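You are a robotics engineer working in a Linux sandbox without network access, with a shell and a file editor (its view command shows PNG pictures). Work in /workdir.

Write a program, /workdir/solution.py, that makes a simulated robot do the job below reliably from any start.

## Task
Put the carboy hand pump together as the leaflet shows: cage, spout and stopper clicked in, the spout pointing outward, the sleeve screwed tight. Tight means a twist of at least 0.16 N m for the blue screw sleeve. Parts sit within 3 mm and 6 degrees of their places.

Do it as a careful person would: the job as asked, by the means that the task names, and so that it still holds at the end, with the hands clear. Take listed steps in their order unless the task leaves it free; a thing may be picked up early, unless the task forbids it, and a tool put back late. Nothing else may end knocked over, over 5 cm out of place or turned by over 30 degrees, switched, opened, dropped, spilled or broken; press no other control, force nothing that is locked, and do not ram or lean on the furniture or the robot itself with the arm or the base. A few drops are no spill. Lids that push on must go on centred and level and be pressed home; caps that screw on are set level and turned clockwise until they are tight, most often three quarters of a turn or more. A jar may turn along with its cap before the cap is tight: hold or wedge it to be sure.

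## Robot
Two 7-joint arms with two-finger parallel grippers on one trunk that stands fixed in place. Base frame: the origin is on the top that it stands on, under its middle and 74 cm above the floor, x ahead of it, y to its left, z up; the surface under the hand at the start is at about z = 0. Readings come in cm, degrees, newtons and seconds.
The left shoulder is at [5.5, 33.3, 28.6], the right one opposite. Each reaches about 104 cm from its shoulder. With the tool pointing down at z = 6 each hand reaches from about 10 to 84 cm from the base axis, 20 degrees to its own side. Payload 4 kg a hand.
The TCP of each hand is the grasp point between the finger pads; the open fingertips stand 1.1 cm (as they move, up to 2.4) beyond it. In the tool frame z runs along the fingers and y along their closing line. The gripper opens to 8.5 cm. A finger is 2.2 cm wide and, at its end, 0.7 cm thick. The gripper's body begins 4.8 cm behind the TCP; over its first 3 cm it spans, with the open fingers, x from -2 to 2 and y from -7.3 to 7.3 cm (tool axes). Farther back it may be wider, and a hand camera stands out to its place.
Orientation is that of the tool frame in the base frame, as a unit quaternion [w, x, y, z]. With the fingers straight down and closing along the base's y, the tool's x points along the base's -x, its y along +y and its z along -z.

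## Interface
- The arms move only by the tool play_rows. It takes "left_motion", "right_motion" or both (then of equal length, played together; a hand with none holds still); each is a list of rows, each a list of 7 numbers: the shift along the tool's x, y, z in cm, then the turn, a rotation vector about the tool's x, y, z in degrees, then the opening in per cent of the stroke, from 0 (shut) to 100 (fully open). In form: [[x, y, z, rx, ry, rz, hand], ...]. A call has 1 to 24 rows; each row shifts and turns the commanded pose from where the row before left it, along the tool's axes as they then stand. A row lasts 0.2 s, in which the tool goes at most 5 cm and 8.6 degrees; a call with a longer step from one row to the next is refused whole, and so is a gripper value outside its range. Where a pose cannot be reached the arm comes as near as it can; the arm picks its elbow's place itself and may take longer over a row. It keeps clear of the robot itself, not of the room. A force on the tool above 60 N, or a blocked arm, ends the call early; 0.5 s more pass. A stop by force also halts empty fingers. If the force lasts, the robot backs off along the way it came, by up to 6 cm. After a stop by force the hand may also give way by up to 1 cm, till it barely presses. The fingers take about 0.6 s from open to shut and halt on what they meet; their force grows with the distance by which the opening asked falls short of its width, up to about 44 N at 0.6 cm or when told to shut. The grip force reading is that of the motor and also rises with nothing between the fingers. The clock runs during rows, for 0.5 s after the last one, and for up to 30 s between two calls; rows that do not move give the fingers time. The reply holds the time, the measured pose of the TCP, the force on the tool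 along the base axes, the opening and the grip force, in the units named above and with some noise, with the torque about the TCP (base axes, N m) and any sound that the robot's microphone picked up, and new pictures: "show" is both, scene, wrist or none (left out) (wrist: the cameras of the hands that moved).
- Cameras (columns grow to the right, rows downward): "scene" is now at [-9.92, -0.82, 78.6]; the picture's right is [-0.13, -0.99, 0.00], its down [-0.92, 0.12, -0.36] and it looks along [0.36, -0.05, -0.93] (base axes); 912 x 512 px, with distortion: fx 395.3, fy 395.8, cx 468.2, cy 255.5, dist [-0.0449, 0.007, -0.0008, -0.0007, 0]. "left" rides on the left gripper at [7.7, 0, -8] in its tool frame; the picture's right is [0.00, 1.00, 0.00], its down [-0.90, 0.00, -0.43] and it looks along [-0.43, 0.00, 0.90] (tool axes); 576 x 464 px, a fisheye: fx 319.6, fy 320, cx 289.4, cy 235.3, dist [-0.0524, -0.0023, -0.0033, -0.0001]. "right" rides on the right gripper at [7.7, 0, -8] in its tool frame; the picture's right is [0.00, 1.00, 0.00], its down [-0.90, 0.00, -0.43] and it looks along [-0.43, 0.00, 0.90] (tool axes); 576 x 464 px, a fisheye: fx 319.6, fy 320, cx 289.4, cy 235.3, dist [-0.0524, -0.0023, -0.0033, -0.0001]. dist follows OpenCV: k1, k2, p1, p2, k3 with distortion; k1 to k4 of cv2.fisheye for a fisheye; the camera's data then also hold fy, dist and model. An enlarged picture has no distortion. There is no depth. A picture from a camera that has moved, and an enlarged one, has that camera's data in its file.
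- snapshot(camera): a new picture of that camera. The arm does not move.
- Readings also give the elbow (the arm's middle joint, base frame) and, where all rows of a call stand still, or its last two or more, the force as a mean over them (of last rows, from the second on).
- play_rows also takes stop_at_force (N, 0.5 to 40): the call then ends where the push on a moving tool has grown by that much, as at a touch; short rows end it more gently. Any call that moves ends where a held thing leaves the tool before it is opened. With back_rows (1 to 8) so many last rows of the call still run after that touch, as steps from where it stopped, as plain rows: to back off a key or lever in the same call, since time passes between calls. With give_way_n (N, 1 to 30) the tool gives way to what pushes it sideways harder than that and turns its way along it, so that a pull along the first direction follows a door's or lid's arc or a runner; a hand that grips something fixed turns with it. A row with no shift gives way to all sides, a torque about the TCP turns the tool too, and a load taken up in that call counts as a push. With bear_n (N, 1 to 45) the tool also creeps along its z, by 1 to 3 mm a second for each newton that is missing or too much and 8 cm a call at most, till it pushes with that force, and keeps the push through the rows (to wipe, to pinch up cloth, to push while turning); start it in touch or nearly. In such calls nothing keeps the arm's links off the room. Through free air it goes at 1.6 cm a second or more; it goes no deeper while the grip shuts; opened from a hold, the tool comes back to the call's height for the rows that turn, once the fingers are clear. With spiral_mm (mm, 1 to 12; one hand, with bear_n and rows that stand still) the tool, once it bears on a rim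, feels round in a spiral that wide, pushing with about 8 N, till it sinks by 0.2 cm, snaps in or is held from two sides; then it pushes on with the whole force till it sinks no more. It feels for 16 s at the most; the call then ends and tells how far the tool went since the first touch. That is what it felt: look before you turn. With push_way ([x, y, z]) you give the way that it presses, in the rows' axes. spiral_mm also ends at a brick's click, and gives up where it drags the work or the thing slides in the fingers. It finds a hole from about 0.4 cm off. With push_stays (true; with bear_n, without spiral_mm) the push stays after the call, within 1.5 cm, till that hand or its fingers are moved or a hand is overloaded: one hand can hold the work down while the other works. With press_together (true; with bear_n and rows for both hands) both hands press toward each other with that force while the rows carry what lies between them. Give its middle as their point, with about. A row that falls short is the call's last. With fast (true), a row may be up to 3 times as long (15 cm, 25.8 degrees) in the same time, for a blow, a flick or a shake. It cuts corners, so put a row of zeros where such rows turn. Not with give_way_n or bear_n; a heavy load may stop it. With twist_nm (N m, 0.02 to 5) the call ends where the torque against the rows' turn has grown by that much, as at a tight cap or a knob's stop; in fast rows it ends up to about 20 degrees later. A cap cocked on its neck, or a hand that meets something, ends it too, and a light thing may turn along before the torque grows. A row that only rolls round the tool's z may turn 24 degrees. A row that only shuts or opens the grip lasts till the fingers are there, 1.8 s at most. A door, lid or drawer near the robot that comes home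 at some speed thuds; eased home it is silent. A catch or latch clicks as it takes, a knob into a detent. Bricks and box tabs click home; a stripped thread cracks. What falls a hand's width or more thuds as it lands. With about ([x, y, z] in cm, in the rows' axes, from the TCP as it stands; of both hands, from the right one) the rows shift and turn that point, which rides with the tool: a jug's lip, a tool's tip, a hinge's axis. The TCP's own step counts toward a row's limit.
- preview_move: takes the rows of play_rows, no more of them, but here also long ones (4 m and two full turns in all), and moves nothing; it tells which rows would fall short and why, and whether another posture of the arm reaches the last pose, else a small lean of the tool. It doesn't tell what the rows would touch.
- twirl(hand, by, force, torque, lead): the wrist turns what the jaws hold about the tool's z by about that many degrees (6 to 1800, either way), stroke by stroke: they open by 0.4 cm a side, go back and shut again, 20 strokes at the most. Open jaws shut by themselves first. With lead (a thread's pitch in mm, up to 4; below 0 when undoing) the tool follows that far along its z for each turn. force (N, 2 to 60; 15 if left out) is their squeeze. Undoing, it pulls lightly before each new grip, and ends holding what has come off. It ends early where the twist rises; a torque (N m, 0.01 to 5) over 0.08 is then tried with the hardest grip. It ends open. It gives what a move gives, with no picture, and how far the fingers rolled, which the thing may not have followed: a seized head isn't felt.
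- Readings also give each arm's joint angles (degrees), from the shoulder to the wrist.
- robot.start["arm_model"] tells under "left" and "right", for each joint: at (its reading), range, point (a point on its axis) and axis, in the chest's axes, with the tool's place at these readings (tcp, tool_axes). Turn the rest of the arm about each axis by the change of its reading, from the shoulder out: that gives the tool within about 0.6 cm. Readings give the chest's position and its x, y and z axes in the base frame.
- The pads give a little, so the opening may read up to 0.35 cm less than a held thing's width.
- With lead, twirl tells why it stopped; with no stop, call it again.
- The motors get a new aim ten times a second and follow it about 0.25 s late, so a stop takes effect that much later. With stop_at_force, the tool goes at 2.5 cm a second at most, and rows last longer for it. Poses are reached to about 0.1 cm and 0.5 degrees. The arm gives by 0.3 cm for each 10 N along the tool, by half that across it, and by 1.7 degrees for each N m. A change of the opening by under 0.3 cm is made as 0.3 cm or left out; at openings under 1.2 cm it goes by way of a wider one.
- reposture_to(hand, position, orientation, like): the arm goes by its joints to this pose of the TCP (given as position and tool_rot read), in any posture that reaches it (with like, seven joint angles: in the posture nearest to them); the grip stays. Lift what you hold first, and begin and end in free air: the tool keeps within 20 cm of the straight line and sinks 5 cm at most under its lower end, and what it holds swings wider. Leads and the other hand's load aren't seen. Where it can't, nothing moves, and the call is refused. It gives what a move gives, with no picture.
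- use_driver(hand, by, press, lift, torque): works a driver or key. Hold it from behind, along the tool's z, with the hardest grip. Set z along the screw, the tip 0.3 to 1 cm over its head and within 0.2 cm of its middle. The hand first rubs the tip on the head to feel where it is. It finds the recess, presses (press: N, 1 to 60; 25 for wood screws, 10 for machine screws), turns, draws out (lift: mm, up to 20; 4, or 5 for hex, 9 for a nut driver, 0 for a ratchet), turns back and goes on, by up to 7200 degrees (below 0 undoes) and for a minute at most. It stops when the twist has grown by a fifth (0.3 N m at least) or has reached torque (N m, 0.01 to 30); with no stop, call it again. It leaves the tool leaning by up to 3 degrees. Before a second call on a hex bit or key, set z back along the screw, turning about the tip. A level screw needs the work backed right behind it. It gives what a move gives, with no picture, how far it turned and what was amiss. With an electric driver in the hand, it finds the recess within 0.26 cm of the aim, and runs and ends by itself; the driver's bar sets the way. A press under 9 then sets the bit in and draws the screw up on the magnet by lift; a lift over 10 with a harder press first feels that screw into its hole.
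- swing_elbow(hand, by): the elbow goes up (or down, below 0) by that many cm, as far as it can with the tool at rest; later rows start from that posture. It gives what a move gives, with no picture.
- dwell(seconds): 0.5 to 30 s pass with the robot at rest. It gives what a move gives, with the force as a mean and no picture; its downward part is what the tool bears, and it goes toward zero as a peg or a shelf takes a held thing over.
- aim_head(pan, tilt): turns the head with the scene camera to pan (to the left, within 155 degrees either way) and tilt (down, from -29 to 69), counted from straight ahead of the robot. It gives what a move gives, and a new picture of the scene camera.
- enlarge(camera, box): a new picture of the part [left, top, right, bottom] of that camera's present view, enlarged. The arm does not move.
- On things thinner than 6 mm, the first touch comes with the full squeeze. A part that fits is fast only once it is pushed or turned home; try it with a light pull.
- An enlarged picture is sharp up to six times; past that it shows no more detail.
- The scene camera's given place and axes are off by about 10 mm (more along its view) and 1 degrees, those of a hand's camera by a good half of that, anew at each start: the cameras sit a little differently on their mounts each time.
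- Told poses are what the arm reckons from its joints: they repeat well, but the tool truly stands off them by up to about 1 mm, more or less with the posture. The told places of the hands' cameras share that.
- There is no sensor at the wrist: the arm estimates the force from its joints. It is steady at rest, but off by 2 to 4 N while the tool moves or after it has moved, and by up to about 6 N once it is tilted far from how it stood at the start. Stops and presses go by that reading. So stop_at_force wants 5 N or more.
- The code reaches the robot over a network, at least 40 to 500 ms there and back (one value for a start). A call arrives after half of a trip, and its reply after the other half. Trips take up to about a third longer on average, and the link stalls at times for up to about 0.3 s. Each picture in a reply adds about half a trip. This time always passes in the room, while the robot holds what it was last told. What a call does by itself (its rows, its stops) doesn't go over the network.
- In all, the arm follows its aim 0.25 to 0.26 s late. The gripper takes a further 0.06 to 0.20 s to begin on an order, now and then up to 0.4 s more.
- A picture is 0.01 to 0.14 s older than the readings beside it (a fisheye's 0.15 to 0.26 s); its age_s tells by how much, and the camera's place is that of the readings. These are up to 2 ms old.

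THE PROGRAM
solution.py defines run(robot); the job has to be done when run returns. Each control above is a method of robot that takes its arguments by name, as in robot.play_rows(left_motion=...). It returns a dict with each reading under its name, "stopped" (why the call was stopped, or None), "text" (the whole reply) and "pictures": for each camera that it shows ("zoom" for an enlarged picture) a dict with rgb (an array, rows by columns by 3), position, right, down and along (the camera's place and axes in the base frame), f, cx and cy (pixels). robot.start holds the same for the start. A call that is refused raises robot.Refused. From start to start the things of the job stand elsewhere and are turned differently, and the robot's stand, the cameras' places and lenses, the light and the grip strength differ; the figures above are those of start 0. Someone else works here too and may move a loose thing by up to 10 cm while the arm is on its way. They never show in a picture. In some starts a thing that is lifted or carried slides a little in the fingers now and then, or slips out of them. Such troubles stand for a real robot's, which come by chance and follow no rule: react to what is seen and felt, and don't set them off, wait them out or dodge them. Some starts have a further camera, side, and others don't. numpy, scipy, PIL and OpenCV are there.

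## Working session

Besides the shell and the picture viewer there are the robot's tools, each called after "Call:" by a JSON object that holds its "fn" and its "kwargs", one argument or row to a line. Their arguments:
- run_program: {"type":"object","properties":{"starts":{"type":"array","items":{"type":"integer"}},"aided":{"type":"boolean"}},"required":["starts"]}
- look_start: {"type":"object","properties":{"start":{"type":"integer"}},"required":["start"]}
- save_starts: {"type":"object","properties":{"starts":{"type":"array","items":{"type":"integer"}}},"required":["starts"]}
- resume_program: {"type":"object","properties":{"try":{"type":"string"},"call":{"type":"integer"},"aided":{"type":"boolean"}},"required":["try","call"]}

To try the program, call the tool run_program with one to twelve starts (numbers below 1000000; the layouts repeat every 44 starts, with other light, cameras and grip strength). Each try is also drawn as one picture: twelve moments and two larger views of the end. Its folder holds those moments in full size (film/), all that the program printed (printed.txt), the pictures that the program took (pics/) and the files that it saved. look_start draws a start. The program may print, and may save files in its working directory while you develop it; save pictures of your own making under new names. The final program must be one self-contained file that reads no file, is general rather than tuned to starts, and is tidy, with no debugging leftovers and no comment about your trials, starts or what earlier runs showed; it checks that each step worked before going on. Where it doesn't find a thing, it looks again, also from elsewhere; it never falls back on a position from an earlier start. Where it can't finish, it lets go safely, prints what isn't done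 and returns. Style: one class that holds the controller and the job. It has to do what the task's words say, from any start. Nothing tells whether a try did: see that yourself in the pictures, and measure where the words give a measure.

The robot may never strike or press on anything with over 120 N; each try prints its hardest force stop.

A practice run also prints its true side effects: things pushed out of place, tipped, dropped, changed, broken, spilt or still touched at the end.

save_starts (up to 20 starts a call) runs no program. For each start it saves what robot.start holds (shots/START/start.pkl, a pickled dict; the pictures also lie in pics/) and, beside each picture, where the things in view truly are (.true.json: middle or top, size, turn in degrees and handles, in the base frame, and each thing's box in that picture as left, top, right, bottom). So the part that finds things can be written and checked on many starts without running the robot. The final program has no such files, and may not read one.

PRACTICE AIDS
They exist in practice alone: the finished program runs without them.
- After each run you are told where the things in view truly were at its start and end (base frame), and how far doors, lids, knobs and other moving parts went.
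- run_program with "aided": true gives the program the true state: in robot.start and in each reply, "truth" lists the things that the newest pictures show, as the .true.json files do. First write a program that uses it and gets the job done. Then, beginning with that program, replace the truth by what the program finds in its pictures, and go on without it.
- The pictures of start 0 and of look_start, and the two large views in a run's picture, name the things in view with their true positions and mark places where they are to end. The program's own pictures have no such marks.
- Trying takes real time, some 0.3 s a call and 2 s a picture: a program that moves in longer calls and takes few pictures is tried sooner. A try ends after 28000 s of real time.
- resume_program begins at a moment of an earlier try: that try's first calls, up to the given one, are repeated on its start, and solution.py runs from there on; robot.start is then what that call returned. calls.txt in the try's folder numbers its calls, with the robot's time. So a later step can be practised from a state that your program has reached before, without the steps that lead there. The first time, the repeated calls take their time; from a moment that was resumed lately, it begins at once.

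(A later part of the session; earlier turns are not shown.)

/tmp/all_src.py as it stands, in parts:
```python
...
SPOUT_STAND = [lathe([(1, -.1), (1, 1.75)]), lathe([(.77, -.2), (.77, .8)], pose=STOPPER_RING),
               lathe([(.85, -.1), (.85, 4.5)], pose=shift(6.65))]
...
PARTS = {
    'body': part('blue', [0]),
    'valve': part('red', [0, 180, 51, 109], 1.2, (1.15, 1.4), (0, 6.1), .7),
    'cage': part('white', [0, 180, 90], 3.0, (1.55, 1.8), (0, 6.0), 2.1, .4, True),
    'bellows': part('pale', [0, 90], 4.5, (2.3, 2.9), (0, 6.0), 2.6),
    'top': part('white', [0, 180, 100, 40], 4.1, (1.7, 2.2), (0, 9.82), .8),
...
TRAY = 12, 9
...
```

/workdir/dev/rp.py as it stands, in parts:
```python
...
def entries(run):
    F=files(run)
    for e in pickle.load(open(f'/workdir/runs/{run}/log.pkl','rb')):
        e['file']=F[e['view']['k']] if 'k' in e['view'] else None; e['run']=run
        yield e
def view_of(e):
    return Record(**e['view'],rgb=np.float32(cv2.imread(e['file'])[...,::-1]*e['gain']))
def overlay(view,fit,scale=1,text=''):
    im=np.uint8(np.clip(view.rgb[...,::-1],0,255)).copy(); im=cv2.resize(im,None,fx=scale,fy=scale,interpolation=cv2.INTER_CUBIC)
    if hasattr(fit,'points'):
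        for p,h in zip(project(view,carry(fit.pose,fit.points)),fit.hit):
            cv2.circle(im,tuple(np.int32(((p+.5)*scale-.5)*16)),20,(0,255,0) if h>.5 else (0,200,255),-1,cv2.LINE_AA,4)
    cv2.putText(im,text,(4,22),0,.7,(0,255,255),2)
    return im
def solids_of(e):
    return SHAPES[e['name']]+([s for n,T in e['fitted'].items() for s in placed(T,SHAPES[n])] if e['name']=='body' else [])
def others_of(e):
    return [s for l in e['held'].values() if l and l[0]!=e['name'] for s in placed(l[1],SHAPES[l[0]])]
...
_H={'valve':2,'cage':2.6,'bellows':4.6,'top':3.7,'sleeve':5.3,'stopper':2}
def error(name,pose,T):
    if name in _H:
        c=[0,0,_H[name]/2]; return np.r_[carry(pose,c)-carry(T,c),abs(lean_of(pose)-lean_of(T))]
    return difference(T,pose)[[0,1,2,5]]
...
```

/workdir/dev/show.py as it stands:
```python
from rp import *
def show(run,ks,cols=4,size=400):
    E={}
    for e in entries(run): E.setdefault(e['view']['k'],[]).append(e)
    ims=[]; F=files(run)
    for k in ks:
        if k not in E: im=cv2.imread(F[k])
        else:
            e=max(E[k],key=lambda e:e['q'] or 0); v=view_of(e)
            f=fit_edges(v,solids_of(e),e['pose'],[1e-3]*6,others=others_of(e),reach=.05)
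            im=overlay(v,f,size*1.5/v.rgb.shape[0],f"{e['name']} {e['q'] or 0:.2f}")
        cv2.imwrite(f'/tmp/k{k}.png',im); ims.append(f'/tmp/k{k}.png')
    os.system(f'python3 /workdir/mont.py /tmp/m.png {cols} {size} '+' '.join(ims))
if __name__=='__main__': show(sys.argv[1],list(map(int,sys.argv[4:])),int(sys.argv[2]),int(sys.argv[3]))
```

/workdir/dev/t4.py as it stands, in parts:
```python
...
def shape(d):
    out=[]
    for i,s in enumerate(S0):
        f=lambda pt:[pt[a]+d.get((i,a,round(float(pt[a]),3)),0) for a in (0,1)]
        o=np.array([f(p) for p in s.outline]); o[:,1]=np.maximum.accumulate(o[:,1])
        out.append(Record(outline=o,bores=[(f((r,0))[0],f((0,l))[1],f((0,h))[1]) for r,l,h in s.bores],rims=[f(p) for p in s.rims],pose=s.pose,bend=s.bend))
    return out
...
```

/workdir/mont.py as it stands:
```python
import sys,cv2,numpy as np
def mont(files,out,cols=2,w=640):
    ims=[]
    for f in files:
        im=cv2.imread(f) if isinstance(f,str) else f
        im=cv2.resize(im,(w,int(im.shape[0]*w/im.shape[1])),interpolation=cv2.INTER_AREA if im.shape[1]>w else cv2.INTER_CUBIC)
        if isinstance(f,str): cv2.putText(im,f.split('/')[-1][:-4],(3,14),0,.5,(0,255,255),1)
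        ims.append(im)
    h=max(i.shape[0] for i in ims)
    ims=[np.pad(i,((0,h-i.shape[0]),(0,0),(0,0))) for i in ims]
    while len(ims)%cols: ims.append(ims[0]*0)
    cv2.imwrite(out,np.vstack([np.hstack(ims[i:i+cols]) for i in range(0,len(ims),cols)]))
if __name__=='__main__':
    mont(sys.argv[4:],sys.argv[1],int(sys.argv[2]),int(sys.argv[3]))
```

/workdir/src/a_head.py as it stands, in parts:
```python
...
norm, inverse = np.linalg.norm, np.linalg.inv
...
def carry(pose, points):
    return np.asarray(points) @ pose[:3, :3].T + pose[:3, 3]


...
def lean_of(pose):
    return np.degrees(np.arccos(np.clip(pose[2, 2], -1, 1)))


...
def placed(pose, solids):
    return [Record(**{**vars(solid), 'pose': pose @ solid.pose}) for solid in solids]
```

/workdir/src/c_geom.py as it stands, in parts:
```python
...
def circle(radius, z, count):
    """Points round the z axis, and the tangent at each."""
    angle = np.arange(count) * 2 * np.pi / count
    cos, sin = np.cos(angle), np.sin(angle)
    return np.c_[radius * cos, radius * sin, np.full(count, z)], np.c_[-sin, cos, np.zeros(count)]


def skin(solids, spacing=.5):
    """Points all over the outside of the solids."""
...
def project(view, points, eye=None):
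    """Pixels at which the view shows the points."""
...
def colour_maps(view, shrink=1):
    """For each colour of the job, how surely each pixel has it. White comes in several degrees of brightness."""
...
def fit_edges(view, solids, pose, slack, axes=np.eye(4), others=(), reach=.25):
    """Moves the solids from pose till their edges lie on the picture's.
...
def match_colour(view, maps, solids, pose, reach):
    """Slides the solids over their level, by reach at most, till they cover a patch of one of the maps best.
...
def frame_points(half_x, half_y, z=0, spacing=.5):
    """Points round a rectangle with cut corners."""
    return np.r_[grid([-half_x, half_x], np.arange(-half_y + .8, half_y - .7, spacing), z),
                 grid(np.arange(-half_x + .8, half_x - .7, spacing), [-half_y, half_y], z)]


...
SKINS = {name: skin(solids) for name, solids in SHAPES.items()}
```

```bash
cd /workdir; for s in 0 4 6 9; do n=$(grep -m1 "STEP stopper" runs/022_start$s/log.txt | tr -d '[' | cut -d']' -f1); echo "== $s"; grep "see#.*stopper" runs/022_start$s/log.txt | head -1 | sed 's/  */ /g'| cut -c1-170; W=170 ./lg 022_start$s $n $((n+3)) 'route|leaflet' | head -4; done; for s in 3 7; do n=$(grep -m1 "STEP stopper" runs/022_start$s/log.txt | tr -d '[' | cut -d']' -f1); echo "== $s"; W=170 ./lg 022_start$s $n $((n+45)) 'route|leaflet' | head -16; done
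```

```text
== 0
[91] see#49 r stopper 26 [ 30.97 -25.18 1.17] yaw 3 lean 90 q 0.80 share 0.69 sc 5.3 err [ 0.07 0.05 -0.03] tilt 90/90
[415] SEAT#111 spout [-0. 0.03 0.29 -0.6 -1.65 -1.02] q 0.85 share 0.84 ('true', ([8.66, -0.09, 8.5]), 0, 'yaw', 0.0, 'bodytilt', 0)
[415] STEP stopper
[415] PLAN stopper 0 None 0.0s
[415] PRINT stopper: there is no way to take the stopper
== 4
[85] see#42 l stopper 26 [29.6 20.44 0.36] yaw -0 lean 0 q 0.53 share 0.81 sc 0.8 err [ 5.3 54.34 0.16] tilt 0/90
[432] SEAT#121 spout [0.01 0.05 0.1 -0.39 -0.9 -1.13] q 0.82 share 0.66 ('true', ([8.62, 0.02, 8.5]), 0, 'yaw', 0.0, 'bodytilt', 0)
[432] STEP stopper
[432] PLAN stopper 0 None 0.0s
[432] PRINT stopper: there is no way to take the stopper
== 6
[90] see#47 r stopper 27 [ 24.17 -23.56 1.18] yaw -17 lean 90 q 0.80 share 0.65 sc 4.0 err [ 0. 0.11 -0.02] tilt 90/90
[477] SEAT#145 spout [0. -0.01 0.18 0.6 -1.13 0.04] q 0.86 share 0.77 ('true', ([8.59, 0. , 8.5]), 0, 'yaw', 0.0, 'bodytilt', 0)
[477] STEP stopper
[477] PLAN stopper 0 None 0.0s
[477] PRINT stopper: there is no way to take the stopper
== 9
[89] see#42 l stopper 26 [16.33 27.53 0.39] yaw -0 lean 0 q 0.54 share 0.88 sc 1.0 err [-1.07 59.33 -0.21] tilt 0/0
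[423] SEAT#108 spout [0.01 0.01 0.24 -0.7 -1.33 -1.18] q 0.90 share 0.81 ('true', ([8.62, -0.01, 8.5]), 0, 'yaw', 0.0, 'bodytilt', 0)
[423] STEP stopper
[423] PLAN stopper 0 None 0.0s
[423] PRINT stopper: there is no way to take the stopper
== 3
[487] STEP stopper
[487] PLAN stopper 4 ('right', 'cost 8.9 pitch 60', ([2.23, 0. , 2.24]), ([0., 0., 165.]), 5) 25.1s
[496] see#105 l body 1 [29.29 -7.62 0.13] yaw -87 lean 0 q 0.76 share 0.76 sc 74.3 err [-0.09 0.07 0.13 0.31]
[503] glide left off [0.08 -0.02 0.] F [-0.9 -0.8 1.5] w 5.87
[506] see#106 l body 1 [29.34 -7.81 0.02] yaw 78 lean 0 q 0.75 share 0.76 sc 70.8 err [-0.07 0.1 0.02 0.37]
[506] MOVED [0.02 -0.09 -0.12 0.11 0.02 -0.17]
[506] PLAN stopper 4 ('right', 'cost 7.0 pitch 60', ([2.23, 0. , 2.24]), None, 5) 0.4s
[506] PICK stopper right open 2.9 pitch 60 lean 30
[514] see#107 r stopper 1 [23.61 -30.58 1.04] yaw 100 lean 90 q 0.81 share 0.74 sc 3.7 err [-0.02 0.24 -0.16] tilt 90/90
[519] held#108 stopper w 1.58 (([0.98, 0.01, -0.82, 0.5 , 20.6 , 1.48]), 'q 0.71', 'err [0.12 -1.01 0.52] tilt 69/90')
[519] PRINT stopper: the stopper cannot be brought to its seat
[519] SETBACK
[523] glide right STOP off [-0.1 0.18 0.25] F [0.8 -0.8 -1.2] w 1.55
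[526] STEP stopper
== 7
[468] SEAT#126 spout [-0.01 0. -0.08 -0.34 -0.2 -0.04] q 0.89 share 0.89 ('true', ([8.65, 0.07, 8.5]), 0, 'yaw', 1.0, 'bodytilt', 0)
[468] STEP stopper
[468] PLAN stopper 12 ('right', 'cost 6.3 pitch 45', ([-1.91, 0. , 2.78]), ([0., 0., 30.]), 1) 15.7s
[479] see#127 r body 1 [41.89 -12.91 0.06] yaw 10 lean 0 q 0.73 share 0.58 sc 65.1 err [-0.1 -0.04 0.06 0.42]
[485] glide right off [0.01 0.02 0.07] F [-0.9 -0.8 -1.] w 5.92
[488] see#128 r body 1 [41.91 -12.88 0.01] yaw 41 lean 0 q 0.77 share 0.64 sc 69.5 err [-0.08 -0. 0.01 -0.17]
[488] MOVED [-0.05 0.06 -0.05 0.1 0.04 0.32]
[488] PLAN stopper 20 ('right', 'cost 5.2 pitch 45', ([-1.91, 0. , 2.78]), None, 1) 0.7s
[488] PICK stopper right open 2.9 pitch 45 lean 45
[494] see#129 r stopper 1 [72.35 -6.97 1.24] yaw -2 lean 90 q 0.85 share 0.62 sc 5.2 err [-0.02 -0.1 0.04] tilt 90/90
[499] held#130 stopper w 1.57 (([0.18, -0.05, -0.34, 0.1 , -5.49, -0.6]), 'q 0.97', 'err [-0.19 -0. 0.48] tilt 84/90')
[499] PRINT stopper: the stopper cannot be brought to its seat
[499] SETBACK
[504] held#131 stopper w 1.57 (([-0.04, 0.02, -0.01, 0.01, 0.17, -0.01]), 'q 0.98', 'err [-0.05 -0.52 0.2] tilt 0/5')
[506] glide right off [-0.01 0.04 -0.] F [-0.3 0. 2.2] w 1.57
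[507] glide right off [0. 0.04 0.32] F [-0.6 -1. 7.9] w 1.57
```

View /workdir/runs/022_start1/film.png

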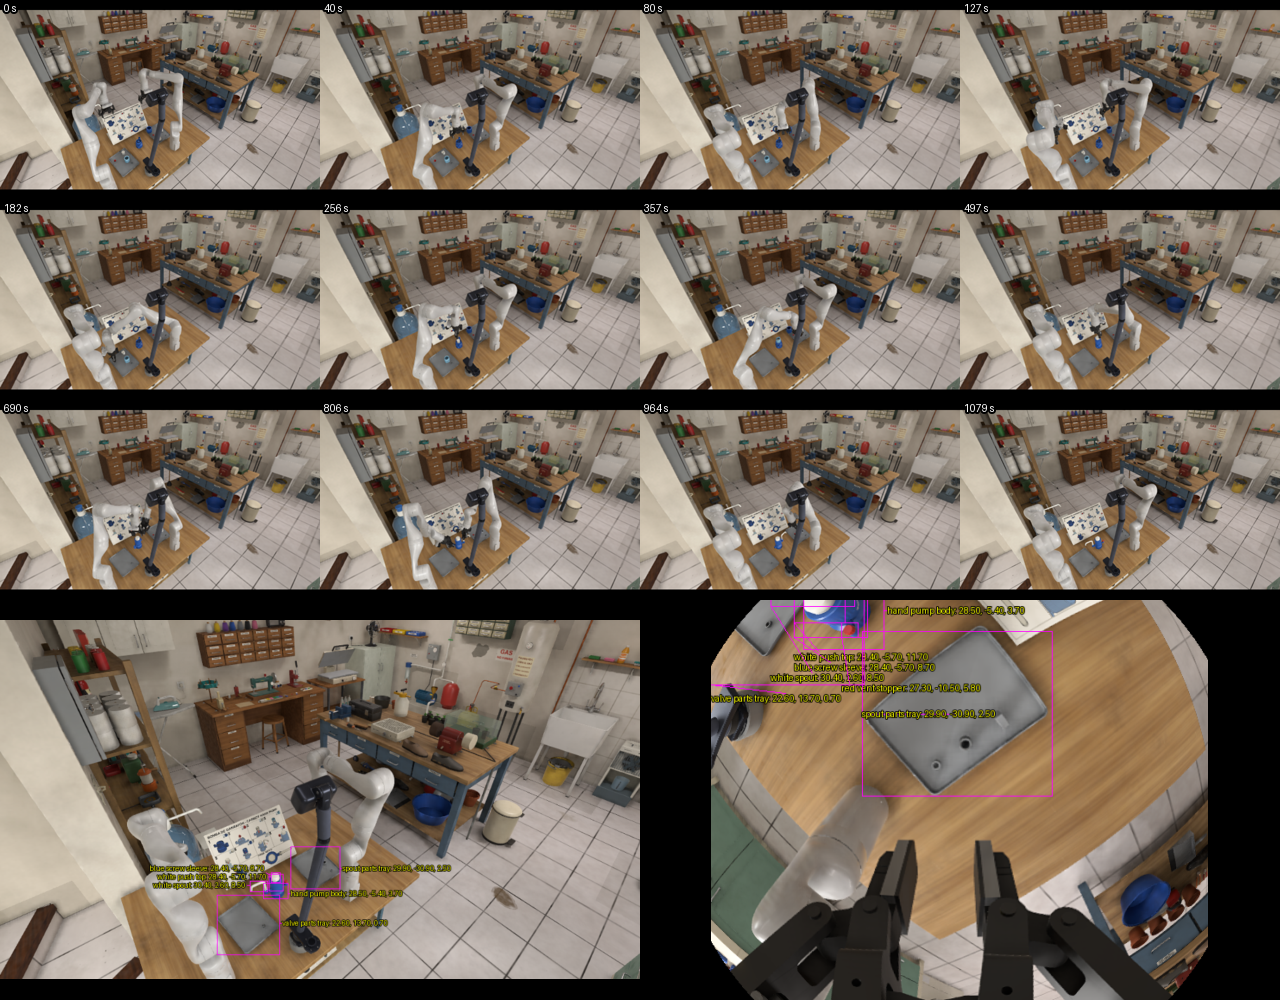

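```bash
cd /workdir/dev && cat > t12.py <<'E'
from rp import *
ims=[]
for run in sys.argv[1:]:
    A=[e for e in entries(run) if e['name']=='stopper' and e['kind']=='see' and e['q'] and e['truth'] is not None and norm(error('stopper',e['pose'],e['truth'])[:3])<1]
    if not A: print(run,'none'); continue
    e=A[-1]; v=view_of(e); im=np.uint8(np.clip(v.rgb[...,::-1]*1.3,0,255)).copy()
    st=pickle.load(open(sorted(glob.glob(f'/workdir/runs/{run}/state_*.pkl'),key=os.path.getmtime)[-1],'rb'))
    pts=[carry(e['pose'],SKINS['stopper'])]+[skin(placed(st['stand'],SPOUT_STAND),.35)]+[carry(t,frame_points(TRAY[0]-.2,TRAY[1]-.2,1.0)) for t in st['trays']]
    for P,c in zip(pts,((0,255,0),(0,255,255),(255,0,0),(255,0,0))):
        for p in project(v,P): cv2.circle(im,tuple(np.int32(np.clip(p,-9,2000))),1,c,-1)
    print(run,len(A),(inverse(st['stand'])@e['pose'])[:3,3],(inverse(st['stand'])@e['pose'])[:3,2],'stand z',st['stand'][2,3].round(2))
    cv2.imwrite(f'/tmp/k{len(ims)}.png',im); ims.append(f'/tmp/k{len(ims)}.png')
os.system(f'python3 /workdir/mont.py /tmp/m.png 4 400 '+' '.join(ims))
E
python3 t12.py 022_start{0,4,6,9,3,7,12,1}
```

```text
022_start0 2 [ 8.71 -1.46  0.65] [ 1.    0.08 -0.  ] stand z 0.52
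022_start4 2 [-3.25  2.08  0.65] [-0.5  -0.87 -0.  ] stand z 0.52
022_start6 3 [-3.28  0.97  0.7 ] [-0.95  0.31  0.  ] stand z 0.5
022_start9 4 [ 1.24 51.19 -0.17] [-0. -0.  1.] stand z 0.52
022_start3 5 [-4.26  4.01  0.66] [ 0.04 -1.    0.  ] stand z 0.51
022_start7 5 [-3.96  4.69  1.79] [-0.  0. -1.] stand z 0.62
022_start12 3 [-5.34  2.    0.71] [0.99 0.15 0.  ] stand z 0.51
022_start1 4 [1.09 8.17 0.72] [1.   0.03 0.  ] stand z 0.5
```

View /tmp/m.png

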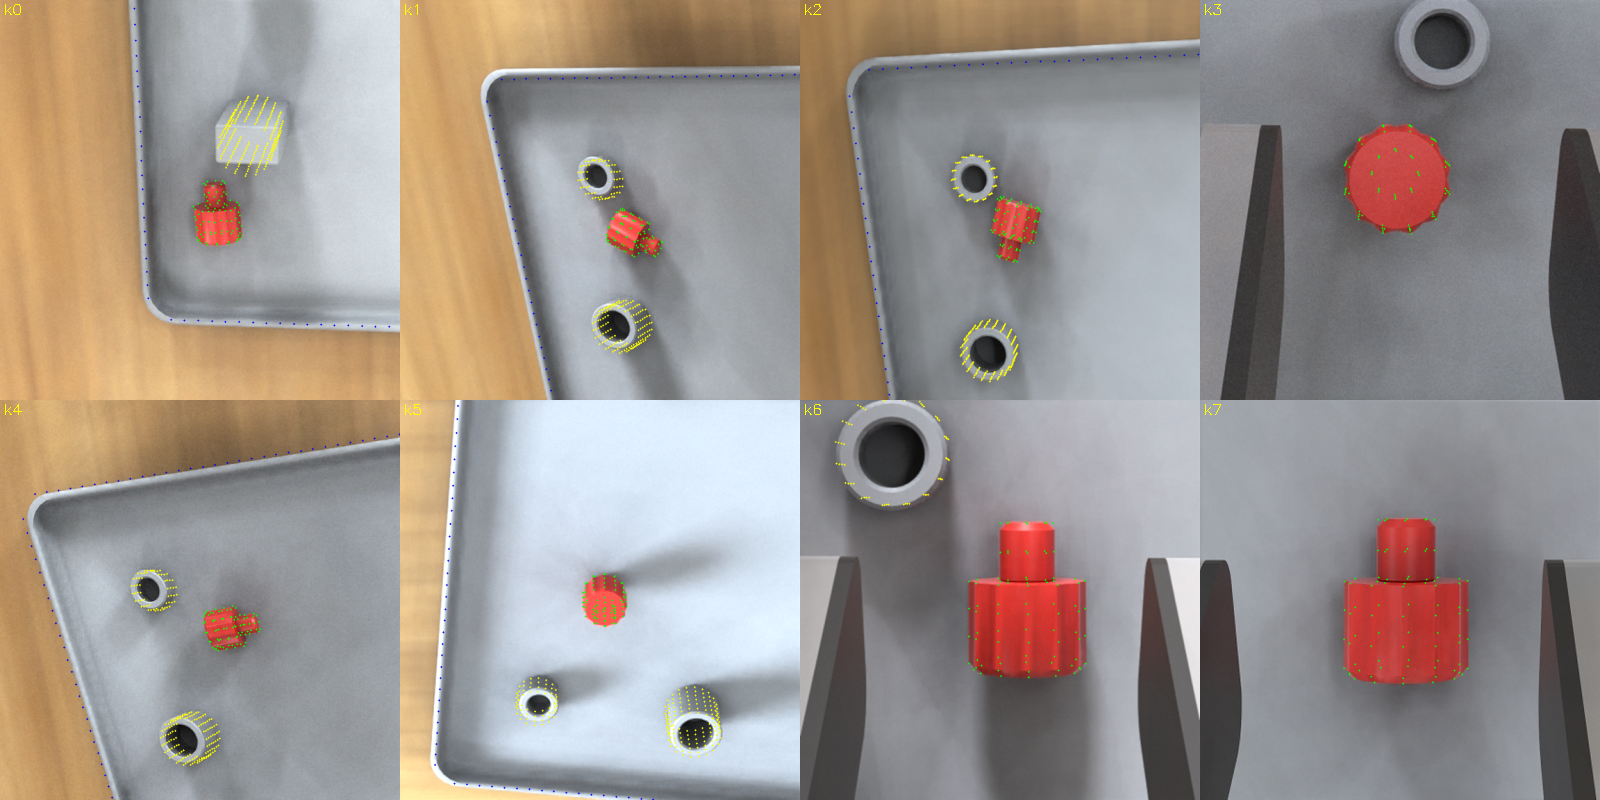

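```bash
cd /workdir/dev && cat > slides.py <<'E'
from rp import *
import rp
for run in sys.argv[1:]:
    for e in entries(run):
        if e['kind']!='held' or e['truth'] is None: continue
        I=inverse(e['view']['tcp']); n=e['name']; c=[0,0,rp._H.get(n,4)/2]
        P,F,T=(I@e[k] for k in('prior','pose','truth'))
        a=carry(T,c)-carry(P,c); b=carry(F,c)-carry(P,c)
        if norm(a)>.28 or norm(b)>.28 or not e['q'] or abs(lean_of(e['truth'])-lean_of(e['prior']))>4:
            print(run[-3:],e['n'],e['view']['k'],n,'true',a,'fit',b,'q',e['q'] and round(e['q'],2),'lean p/f/t',*[round(lean_of(e[k])) for k in('prior','pose','truth')],'down',-e['view']['tcp'][2,:3],'w',e['view']['width'])
E
python3 slides.py 022_start{0,1,3,4,6,7,9,12}; cd ..; W=140 ./lg 022_start12 112 135 'route|leaflet'
```

```text
rt3 170 63 bellows true [ 0.27 -0.02 -0.14] fit [ 0.06  0.02 -0.07] q 0.88 lean p/f/t 0 2 0 down [-0.01  0.01  1.  ] w 4.46
rt3 448 100 spout true [-0.41  0.05  0.78] fit [ 0.28  0.03 -0.03] q 0.72 lean p/f/t 0 3 0 down [-0.33  0.    0.95] w 1.19
rt3 519 108 stopper true [ 0.12 -0.02 -0.14] fit [ 0.75  0.04 -1.09] q 0.71 lean p/f/t 90 69 90 down [ 0.5  -0.01  0.87] w 1.58
rt3 546 113 stopper true [ 0.02  0.04 -0.14] fit [ 0.93  0.06 -1.45] q 0.88 lean p/f/t 90 67 90 down [ 0.51 -0.    0.86] w 1.55
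rt7 499 130 stopper true [ 0.04 -0.    0.06] fit [ 0.25 -0.04 -0.41] q 0.97 lean p/f/t 90 84 90 down [-0.71 -0.01  0.71] w 1.57
rt7 504 131 stopper true [-0.31 -0.03  0.48] fit [-0.04  0.02 -0.01] q 0.98 lean p/f/t 0 0 5 down [ 0.64 -0.01  0.77] w 1.57
rt7 519 134 stopper true [ 0.11  0.03 -0.08] fit [ 0.9  -0.01 -1.23] q 0.86 lean p/f/t 0 20 0 down [-0.26  0.    0.97] w 1.61
t12 288 136 bellows true [ 0.21  0.02 -0.26] fit [ 0.1  -0.01 -0.13] q 0.86 lean p/f/t 0 2 0 down [-0.  0.  1.] w 4.48
[112] held#53 valve w 1.15 (([-0.01, -0.01, -0.02, -0.03, -0.21, 0.01]), 'q 0.89', 'err [0.07 -0.02 0.13] tilt 0/1')
[114] glide right STOP off [0.02 0.01 0.74] F [-0.3 -0.7 0.4] w 1.15
[118] see#54 r body 1 [25.47 1.33 -0.] yaw 101 lean 0 q 0.77 share 0.84 sc 68.8 err [-0. -0.07 -0. 0.74]
[119] SEAT#55 valve [0.05 -0.02 0.1 0.2 0.17 0.] q 0.92 share 0.74 ('true', ([0. , -0.03, 7.1]), 0, 'yaw', 144.0, 'bodytilt', 0)
[119] STEP cage
[119] PLAN cage 84 ('left', 'cost 0.8 pitch 0', ([-0. , 0. , 4.13]), None, None) 1.4s
[119] PICK cage left open 4.3 pitch 0 lean 0
[127] unseen#56 cage
[133] PRINT cage: the cage is not where it was
[133] SETBACK
```

```bash
cd /workdir; W=150 ./lg 022_start3 425 487 'route|leaflet|see#'; cd dev; python3 show.py 022_start3 4 400 99 100 108 113 >/dev/null; cp /tmp/m.png /tmp/m1.png;  python3 show.py 022_start12 4 400 56 57 ; python3 -c "
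import cv2,numpy as np; a=cv2.imread('/tmp/m1.png'); b=cv2.imread('/tmp/m.png'); cv2.imwrite('/tmp/m.png',np.hstack([a[:400],b[:400,:400]]))"
```

```text
[431] held#96 spout w 1.19 (([-0.07, 0. , 0.02, -0.15, -3.79, 0.02]), 'q 0.70', 'err [-0.03 0.01 0.01 -0.41]')
[448] held#100 spout w 1.19 (([0.37, 0.02, -0. , 0.16, 2.61, 0.05]), 'q 0.72', 'err [-0.05 0.49 0.99 0.35]')
[450] glide right off [0.03 -0.09 -0.01] F [-1.1 -2.5 0.6] w 1.19
[451] glide right STOP off [-0.03 -0.03 0.91] F [-1.3 -1.5 0.9] w 1.19
[452] bear right 12 {} moved [0.04 0.01 -0.03] F [-3.3 -3.8 12.3] other [0.7 1.4 3.5]
[453] bear right 18 {} moved [0.04 -0.05 -0.03] F [-3.6 -2.6 17.7] other [1.1 1.4 4.7]
[454] bear right 24 {} moved [0. 0.01 -0.05] F [-3.9 -4.5 23.7] other [1.3 1.4 5.8]
[455] bear right 30 {} moved [0.02 -0.01 -0.06] F [-4.6 -4.9 28.8] other [1.3 1.5 7.]
[456] bear right 36 {} moved [0.05 -0.04 -0.22] F [-5.7 -4.7 34.2] other [1.3 1. 9.3]
[457] glide right off [-0.05 -0.03 -1.07] F [-1.7 -2.7 6.2] w 1.19
[464] SEAT#102 spout [-0.01 -0.01 0.14 0.64 -1.3 2.98] q 0.88 share 0.83 ('true', ([8.54, 0.03, 8.6]), 0, 'yaw', 0.0, 'bodytilt', 0)
[464] PLAN spout 72 ('right', 'cost 0.9 pitch 0', ([1.2 , 0. , 10.87]), None, 4) 0.2s
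[479] glide right off [-0.01 0. -0.04] F [-0.4 0.7 -0.5] w 0.0
[480] glide right STOP off [0.02 -0.02 0.73] F [-1.2 0.1 0.8] w 0.0
[481] bear right 12 {} moved [0.02 0.01 -0.09] F [-2.1 -2.7 12.5] other [0.5 0.2 4.1]
[482] play_rows {'bear_n': 18} ['heard: snap']
[482] bear right 18 {} moved [0.01 -0.02 -0.13] F [-2.5 -4. 17.3] other [0.6 0.8 5.2]
[483] glide right off [-0.01 0.02 -0.49] F [-1.5 -1.5 5.8] w 0.0
[487] STEP stopper
[487] PLAN stopper 4 ('right', 'cost 8.9 pitch 60', ([2.23, 0. , 2.24]), ([0., 0., 165.]), 5) 25.1sTraceback (most recent call last):
  File "/workdir/dev/show.py", line 14, in <module>
    if __name__=='__main__': show(sys.argv[1],list(map(int,sys.argv[4:])),int(sys.argv[2]),int(sys.argv[3]))
                             ~~~~^^^^^^^^^^^^^^^^^^^^^^^^^^^^^^^^^^^^^^^^^^^^^^^^^^^^^^^^^^^^^^^^^^^^^^^^^^^
  File "/workdir/dev/show.py", line 10, in show
    f=fit_edges(v,solids_of(e),e['pose'],[1e-3]*6,others=others_of(e),reach=.05)
  File "/tmp/all_src.py", line 328, in fit_edges
    pixel = norm(pose[:3, 3] - eye) / view.focal[0]
                 ~~~~^^^^^^^
TypeError: 'NoneType' object is not subscriptable
```

View /tmp/m.png

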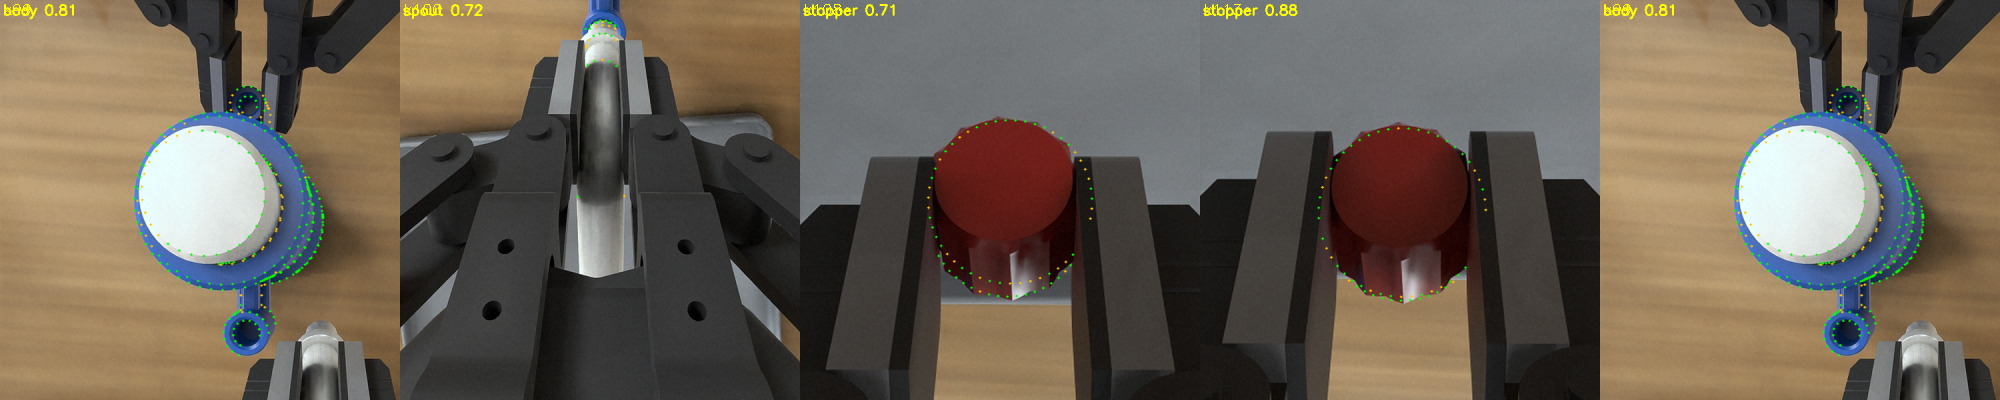

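```bash
cd /workdir; sed -i "s/if k not in E: im/if k not in E or E[k][0]['kind']=='snap' and len(E[k])==1: im/; s/e=max(E\[k\],key=lambda e:e\['q'\] or 0)/e=max(E[k],key=lambda e:(e['q'] or 0)-(e['kind']=='snap'))/" dev/show.py; export W=135; echo 7; ./lg 022_start7 508 540 'route|leaflet|glide' | head -14; echo 9;  ./lg 022_start9 85 92 'route|leaflet' | grep -E "stopper"; ./lg 022_start9 424 476 'route|leaflet|glide' | grep -v -E "see#.* (body 24|valve)" | tail -13; echo 6; ./lg 022_start6 70 94 'route|leaflet' | grep valve; ./lg 022_start6 362 368 | tail -4; ./lg 022_start6 420 427| tail -3; echo 0;  ./lg 022_start0 290 298 | tail -4; echo 7; ./lg 022_start7 415 424 | tail -3
```

```text
7
[510] see#132 r stopper 1 [67.93 -7.54 0.28] yaw -0 lean 0 q 0.87 share 0.83 sc 4.2 err [-0.07 0.06 -0.12] tilt 0/0
[510] PUT [68. -8. 0.4] 0
[511] STEP stopper
[511] PLAN stopper 68 ('right', 'cost 2.0 pitch 15', ([0.14, 0. , 3.74]), None, 1) 4.0s
[511] PICK stopper right open 2.9 pitch 15 lean 15
[514] see#133 r stopper 1 [67.88 -7.61 0.27] yaw -0 lean 0 q 0.86 share 0.82 sc 4.1 err [-0.13 -0.01 -0.13] tilt 0/0
[519] held#134 stopper w 1.61 (([0.59, 0. , -1.37, 0.46, -19.54, -1.85]), 'q 0.86', 'err [0.44 0.16 1.32] tilt 20/0')
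[519] PRINT stopper: the stopper cannot be brought to its seat
[519] SETBACK
[526] STEP stopper
[534] see#137 r body 24 [41.92 -12.8 0.01] yaw 41 lean 0 q 0.83 share 0.68 sc 60.2 err [-0.07 0.07 0.01 0.12]
[540] see#139 r stopper 26 [68.38 -7.4 2.39] yaw -180 lean 180 q 0.80 share 0.68 sc 3.1 err [0.28 0.1 -0.01] tilt 180/0
[540] PLAN stopper 0 None 0.0s
[540] PRINT stopper: there is no way to take the stopper
9
[89] see#42 l stopper 26 [16.33 27.53 0.39] yaw -0 lean 0 q 0.54 share 0.88 sc 1.0 err [-1.07 59.33 -0.21] tilt 0/0
[90] see#43 r stopper 27 [17.18 -32.03 0.36] yaw 0 lean 0 q 0.80 share 0.69 sc 3.1 err [-0.22 -0.23 -0.24] tilt 0/0
[431] SETBACK
[433] STEP stopper
[444] see#113 r stopper 27 [17.26 -31.98 0.57] yaw 5 lean 0 q 0.78 share 0.64 sc 2.9 err [-0.14 -0.18 -0.03] tilt 0/0
[445] see#114 l stopper 26 [68.47 -64.89 0.79] yaw 163 lean 90 q 0.53 share 0.32 sc 2.0 err [52.03 -33.38 -0.81] tilt 90/0
[445] PLAN stopper 22 ('left', 'cost 6.2 pitch 30', ([0.77, 0. , 3.63]), None, 0) 23.9s
[445] PICK stopper left open 2.9 pitch 30 lean 30
[454] see#115 l stopper 1 [17.48 -31.65 0.49] yaw 5 lean 0 q 0.79 share 0.77 sc 3.8 err [0.08 0.15 -0.11] tilt 0/0
[459] held#116 stopper w 1.57 (([-0.03, -0.01, -0. , -0.01, -1.32, -0.01]), 'q 0.88', 'err [0.09 0.12 -0.15] tilt 1/0')
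[465] see#117 l body 1 [19.62 3.64 0.03] yaw -124 lean 0 q 0.80 share 0.72 sc 38.3 err [-0.01 -0.01 0.03 -0.42]
[470] see#118 r body 1 [19.65 3.38 0.03] yaw -124 lean 0 q 0.86 share 0.69 sc 56.1 err [0.02 -0.26 0.03 -0.11]
[475] unseen#119 body
[475] PRINT stopper: the body has moved
[475] SETBACK
6
[91] see#48 l valve 50 [26.02 26.17 2.42] yaw 180 lean 180 q 0.86 share 0.77 sc 4.9 err [-0.08 -0.03 0.02] tilt 180/0
[92] STEP valve
[92] PLAN valve 0 None 0.0s
[92] PRINT valve: there is no way to take the valve
[94] STEP valve
[94] PLAN valve 0 None 0.0s
[94] PRINT valve: there is no way to take the valve
[368] see#128 r body 1 [31.22 1.23 0.04] yaw 62 lean 0 q 0.50 share 0.47 sc 32.4 err [0.01 0.12 0.04 -119.84]
[368] see#128 r body 24 [31.22 1.22 0.02] yaw -178 lean 0 q 0.77 share 0.81 sc 54.7 err [0. 0.1 0.02 -0.03]
[368] PRINT sleeve: the body has moved
[368] SETBACK
[427] see#135 r spout 72 [27.55 -24.22 0.5] yaw 2 lean 0 q 0.90 share 0.62 sc 19.3 err [-0. -0.01 0. 0.39]
[427] PRINT spout: the spout has moved
[427] SETBACK
0
[298] see#95 l body 1 [18.68 7.8 0.01] yaw -43 lean 0 q 0.61 share 0.53 sc 50.3 err [-0.01 -0.06 0.01 17.49]
[298] see#95 l body 24 [18.67 7.81 0.02] yaw -60 lean 0 q 0.84 share 0.90 sc 73.9 err [-0.02 -0.05 0.02 -0.21]
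[298] PRINT sleeve: the body has moved
[298] SETBACK
7
[424] see#118 r spout 72 [73.58 -3.95 0.58] yaw 83 lean 0 q 0.74 share 0.41 sc 7.2 err [0.16 -0.02 0.08 0.36]
[424] PRINT spout: the spout has moved
[424] SETBACK
```

```bash
cd /workdir; export W=135; ./lg 022_start6 335 367 'route|leaflet|glide'| tail -7; ./lg 022_start0 270 297 'route|leaflet|glide' | tail -5; cd dev; python3 - <<'E'
from rp import *
ims=[]
for run,k,name in (('022_start9',119,'body'),('022_start12',56,'cage'),('022_start6',48,'valve'),('022_start7',139,'stopper')):
    e=[e for e in entries(run) if e['view']['k']==k and e['name']==name][0]; v=view_of(e)
    f=fit_edges(v,solids_of(e),e['truth'],[1,1,.12,.2,.2,5],others=others_of(e))
    m=colour_maps(v,4); print(run,error(name,f.pose,e['truth']),round(f.quality,2),round(f.score,1),'share',match_colour(v,m[PARTS[name].colour],solids_of(e),e['truth'],1)[2])
    cv2.imwrite(f'/tmp/k{len(ims)}.png',overlay(v,f,700/v.rgb.shape[0],f'      q{f.quality:.2f}')); ims.append(f'/tmp/k{len(ims)}.png')
os.system(f'python3 /workdir/mont.py /tmp/m.png 4 400 '+' '.join(ims))
E
```

```text
[342] bear right 7 {} moved [0.18 0.04 -0.21] F [0.4 -0.8 6.5] other [0.5 -2.2 -0.9]
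[345] see#125 r body 1 [31.12 1.2 -0.] yaw 68 lean 0 q 0.82 share 0.76 sc 62.5 err [0.07 -0.02 -0. -0.41]
[345] RUN False 6.109033108766177 [31.1, 1.2, 8.7]
[353] see#126 r body 1 [31.12 1.29 0.02] yaw 68 lean 0 q 0.82 share 0.84 sc 71.1 err [0.08 0.07 0.02 -0.25]
[357] bear right 7 {} moved [0.13 0.05 -0.06] F [-0.4 -0.3 7.4] other [0.5 -2.4 -0.8]
[360] see#127 r body 1 [31.27 1.17 0.02] yaw 65 lean 0 q 0.72 share 0.72 sc 51.3 err [0.06 0.05 0.02 -116.84]
[360] RUN False 6.0 [31.2, 1.1, 8.7]
[275] RUN False 6.53811076452311 [18.6, 7.8, 9.1]
[283] see#93 l body 1 [18.65 7.82 0.] yaw -47 lean 0 q 0.85 share 0.89 sc 76.3 err [0.04 0.02 0. 0.26]
[287] bear left 7 {} moved [-0.06 -0.04 -0.26] F [-0.5 0.2 6.1] other [-0.4 -2.6 1.2]
[290] see#94 l body 1 [18.69 7.8 -0.] yaw -42 lean 0 q 0.72 share 0.80 sc 52.0 err [0. -0.06 -0. 18.41]
[290] RUN False 6.308816957555824 [18.7, 7.8, 8.9]
022_start9 [ 0.02 -0.03 -0.01 -0.34] 0.64 53.5 share -0.41985178235007375
022_start12 [-0.01 -0.04  0.05  0.06] 0.94 15.3 share 0.21662282177677533
022_start6 [-0.04  0.02  0.01  0.02] 0.85 9.9 share 0.8391059304581208
022_start7 [-0.03  0.09 -0.05  0.01] 0.75 2.4 share 0.6777335953538435
```

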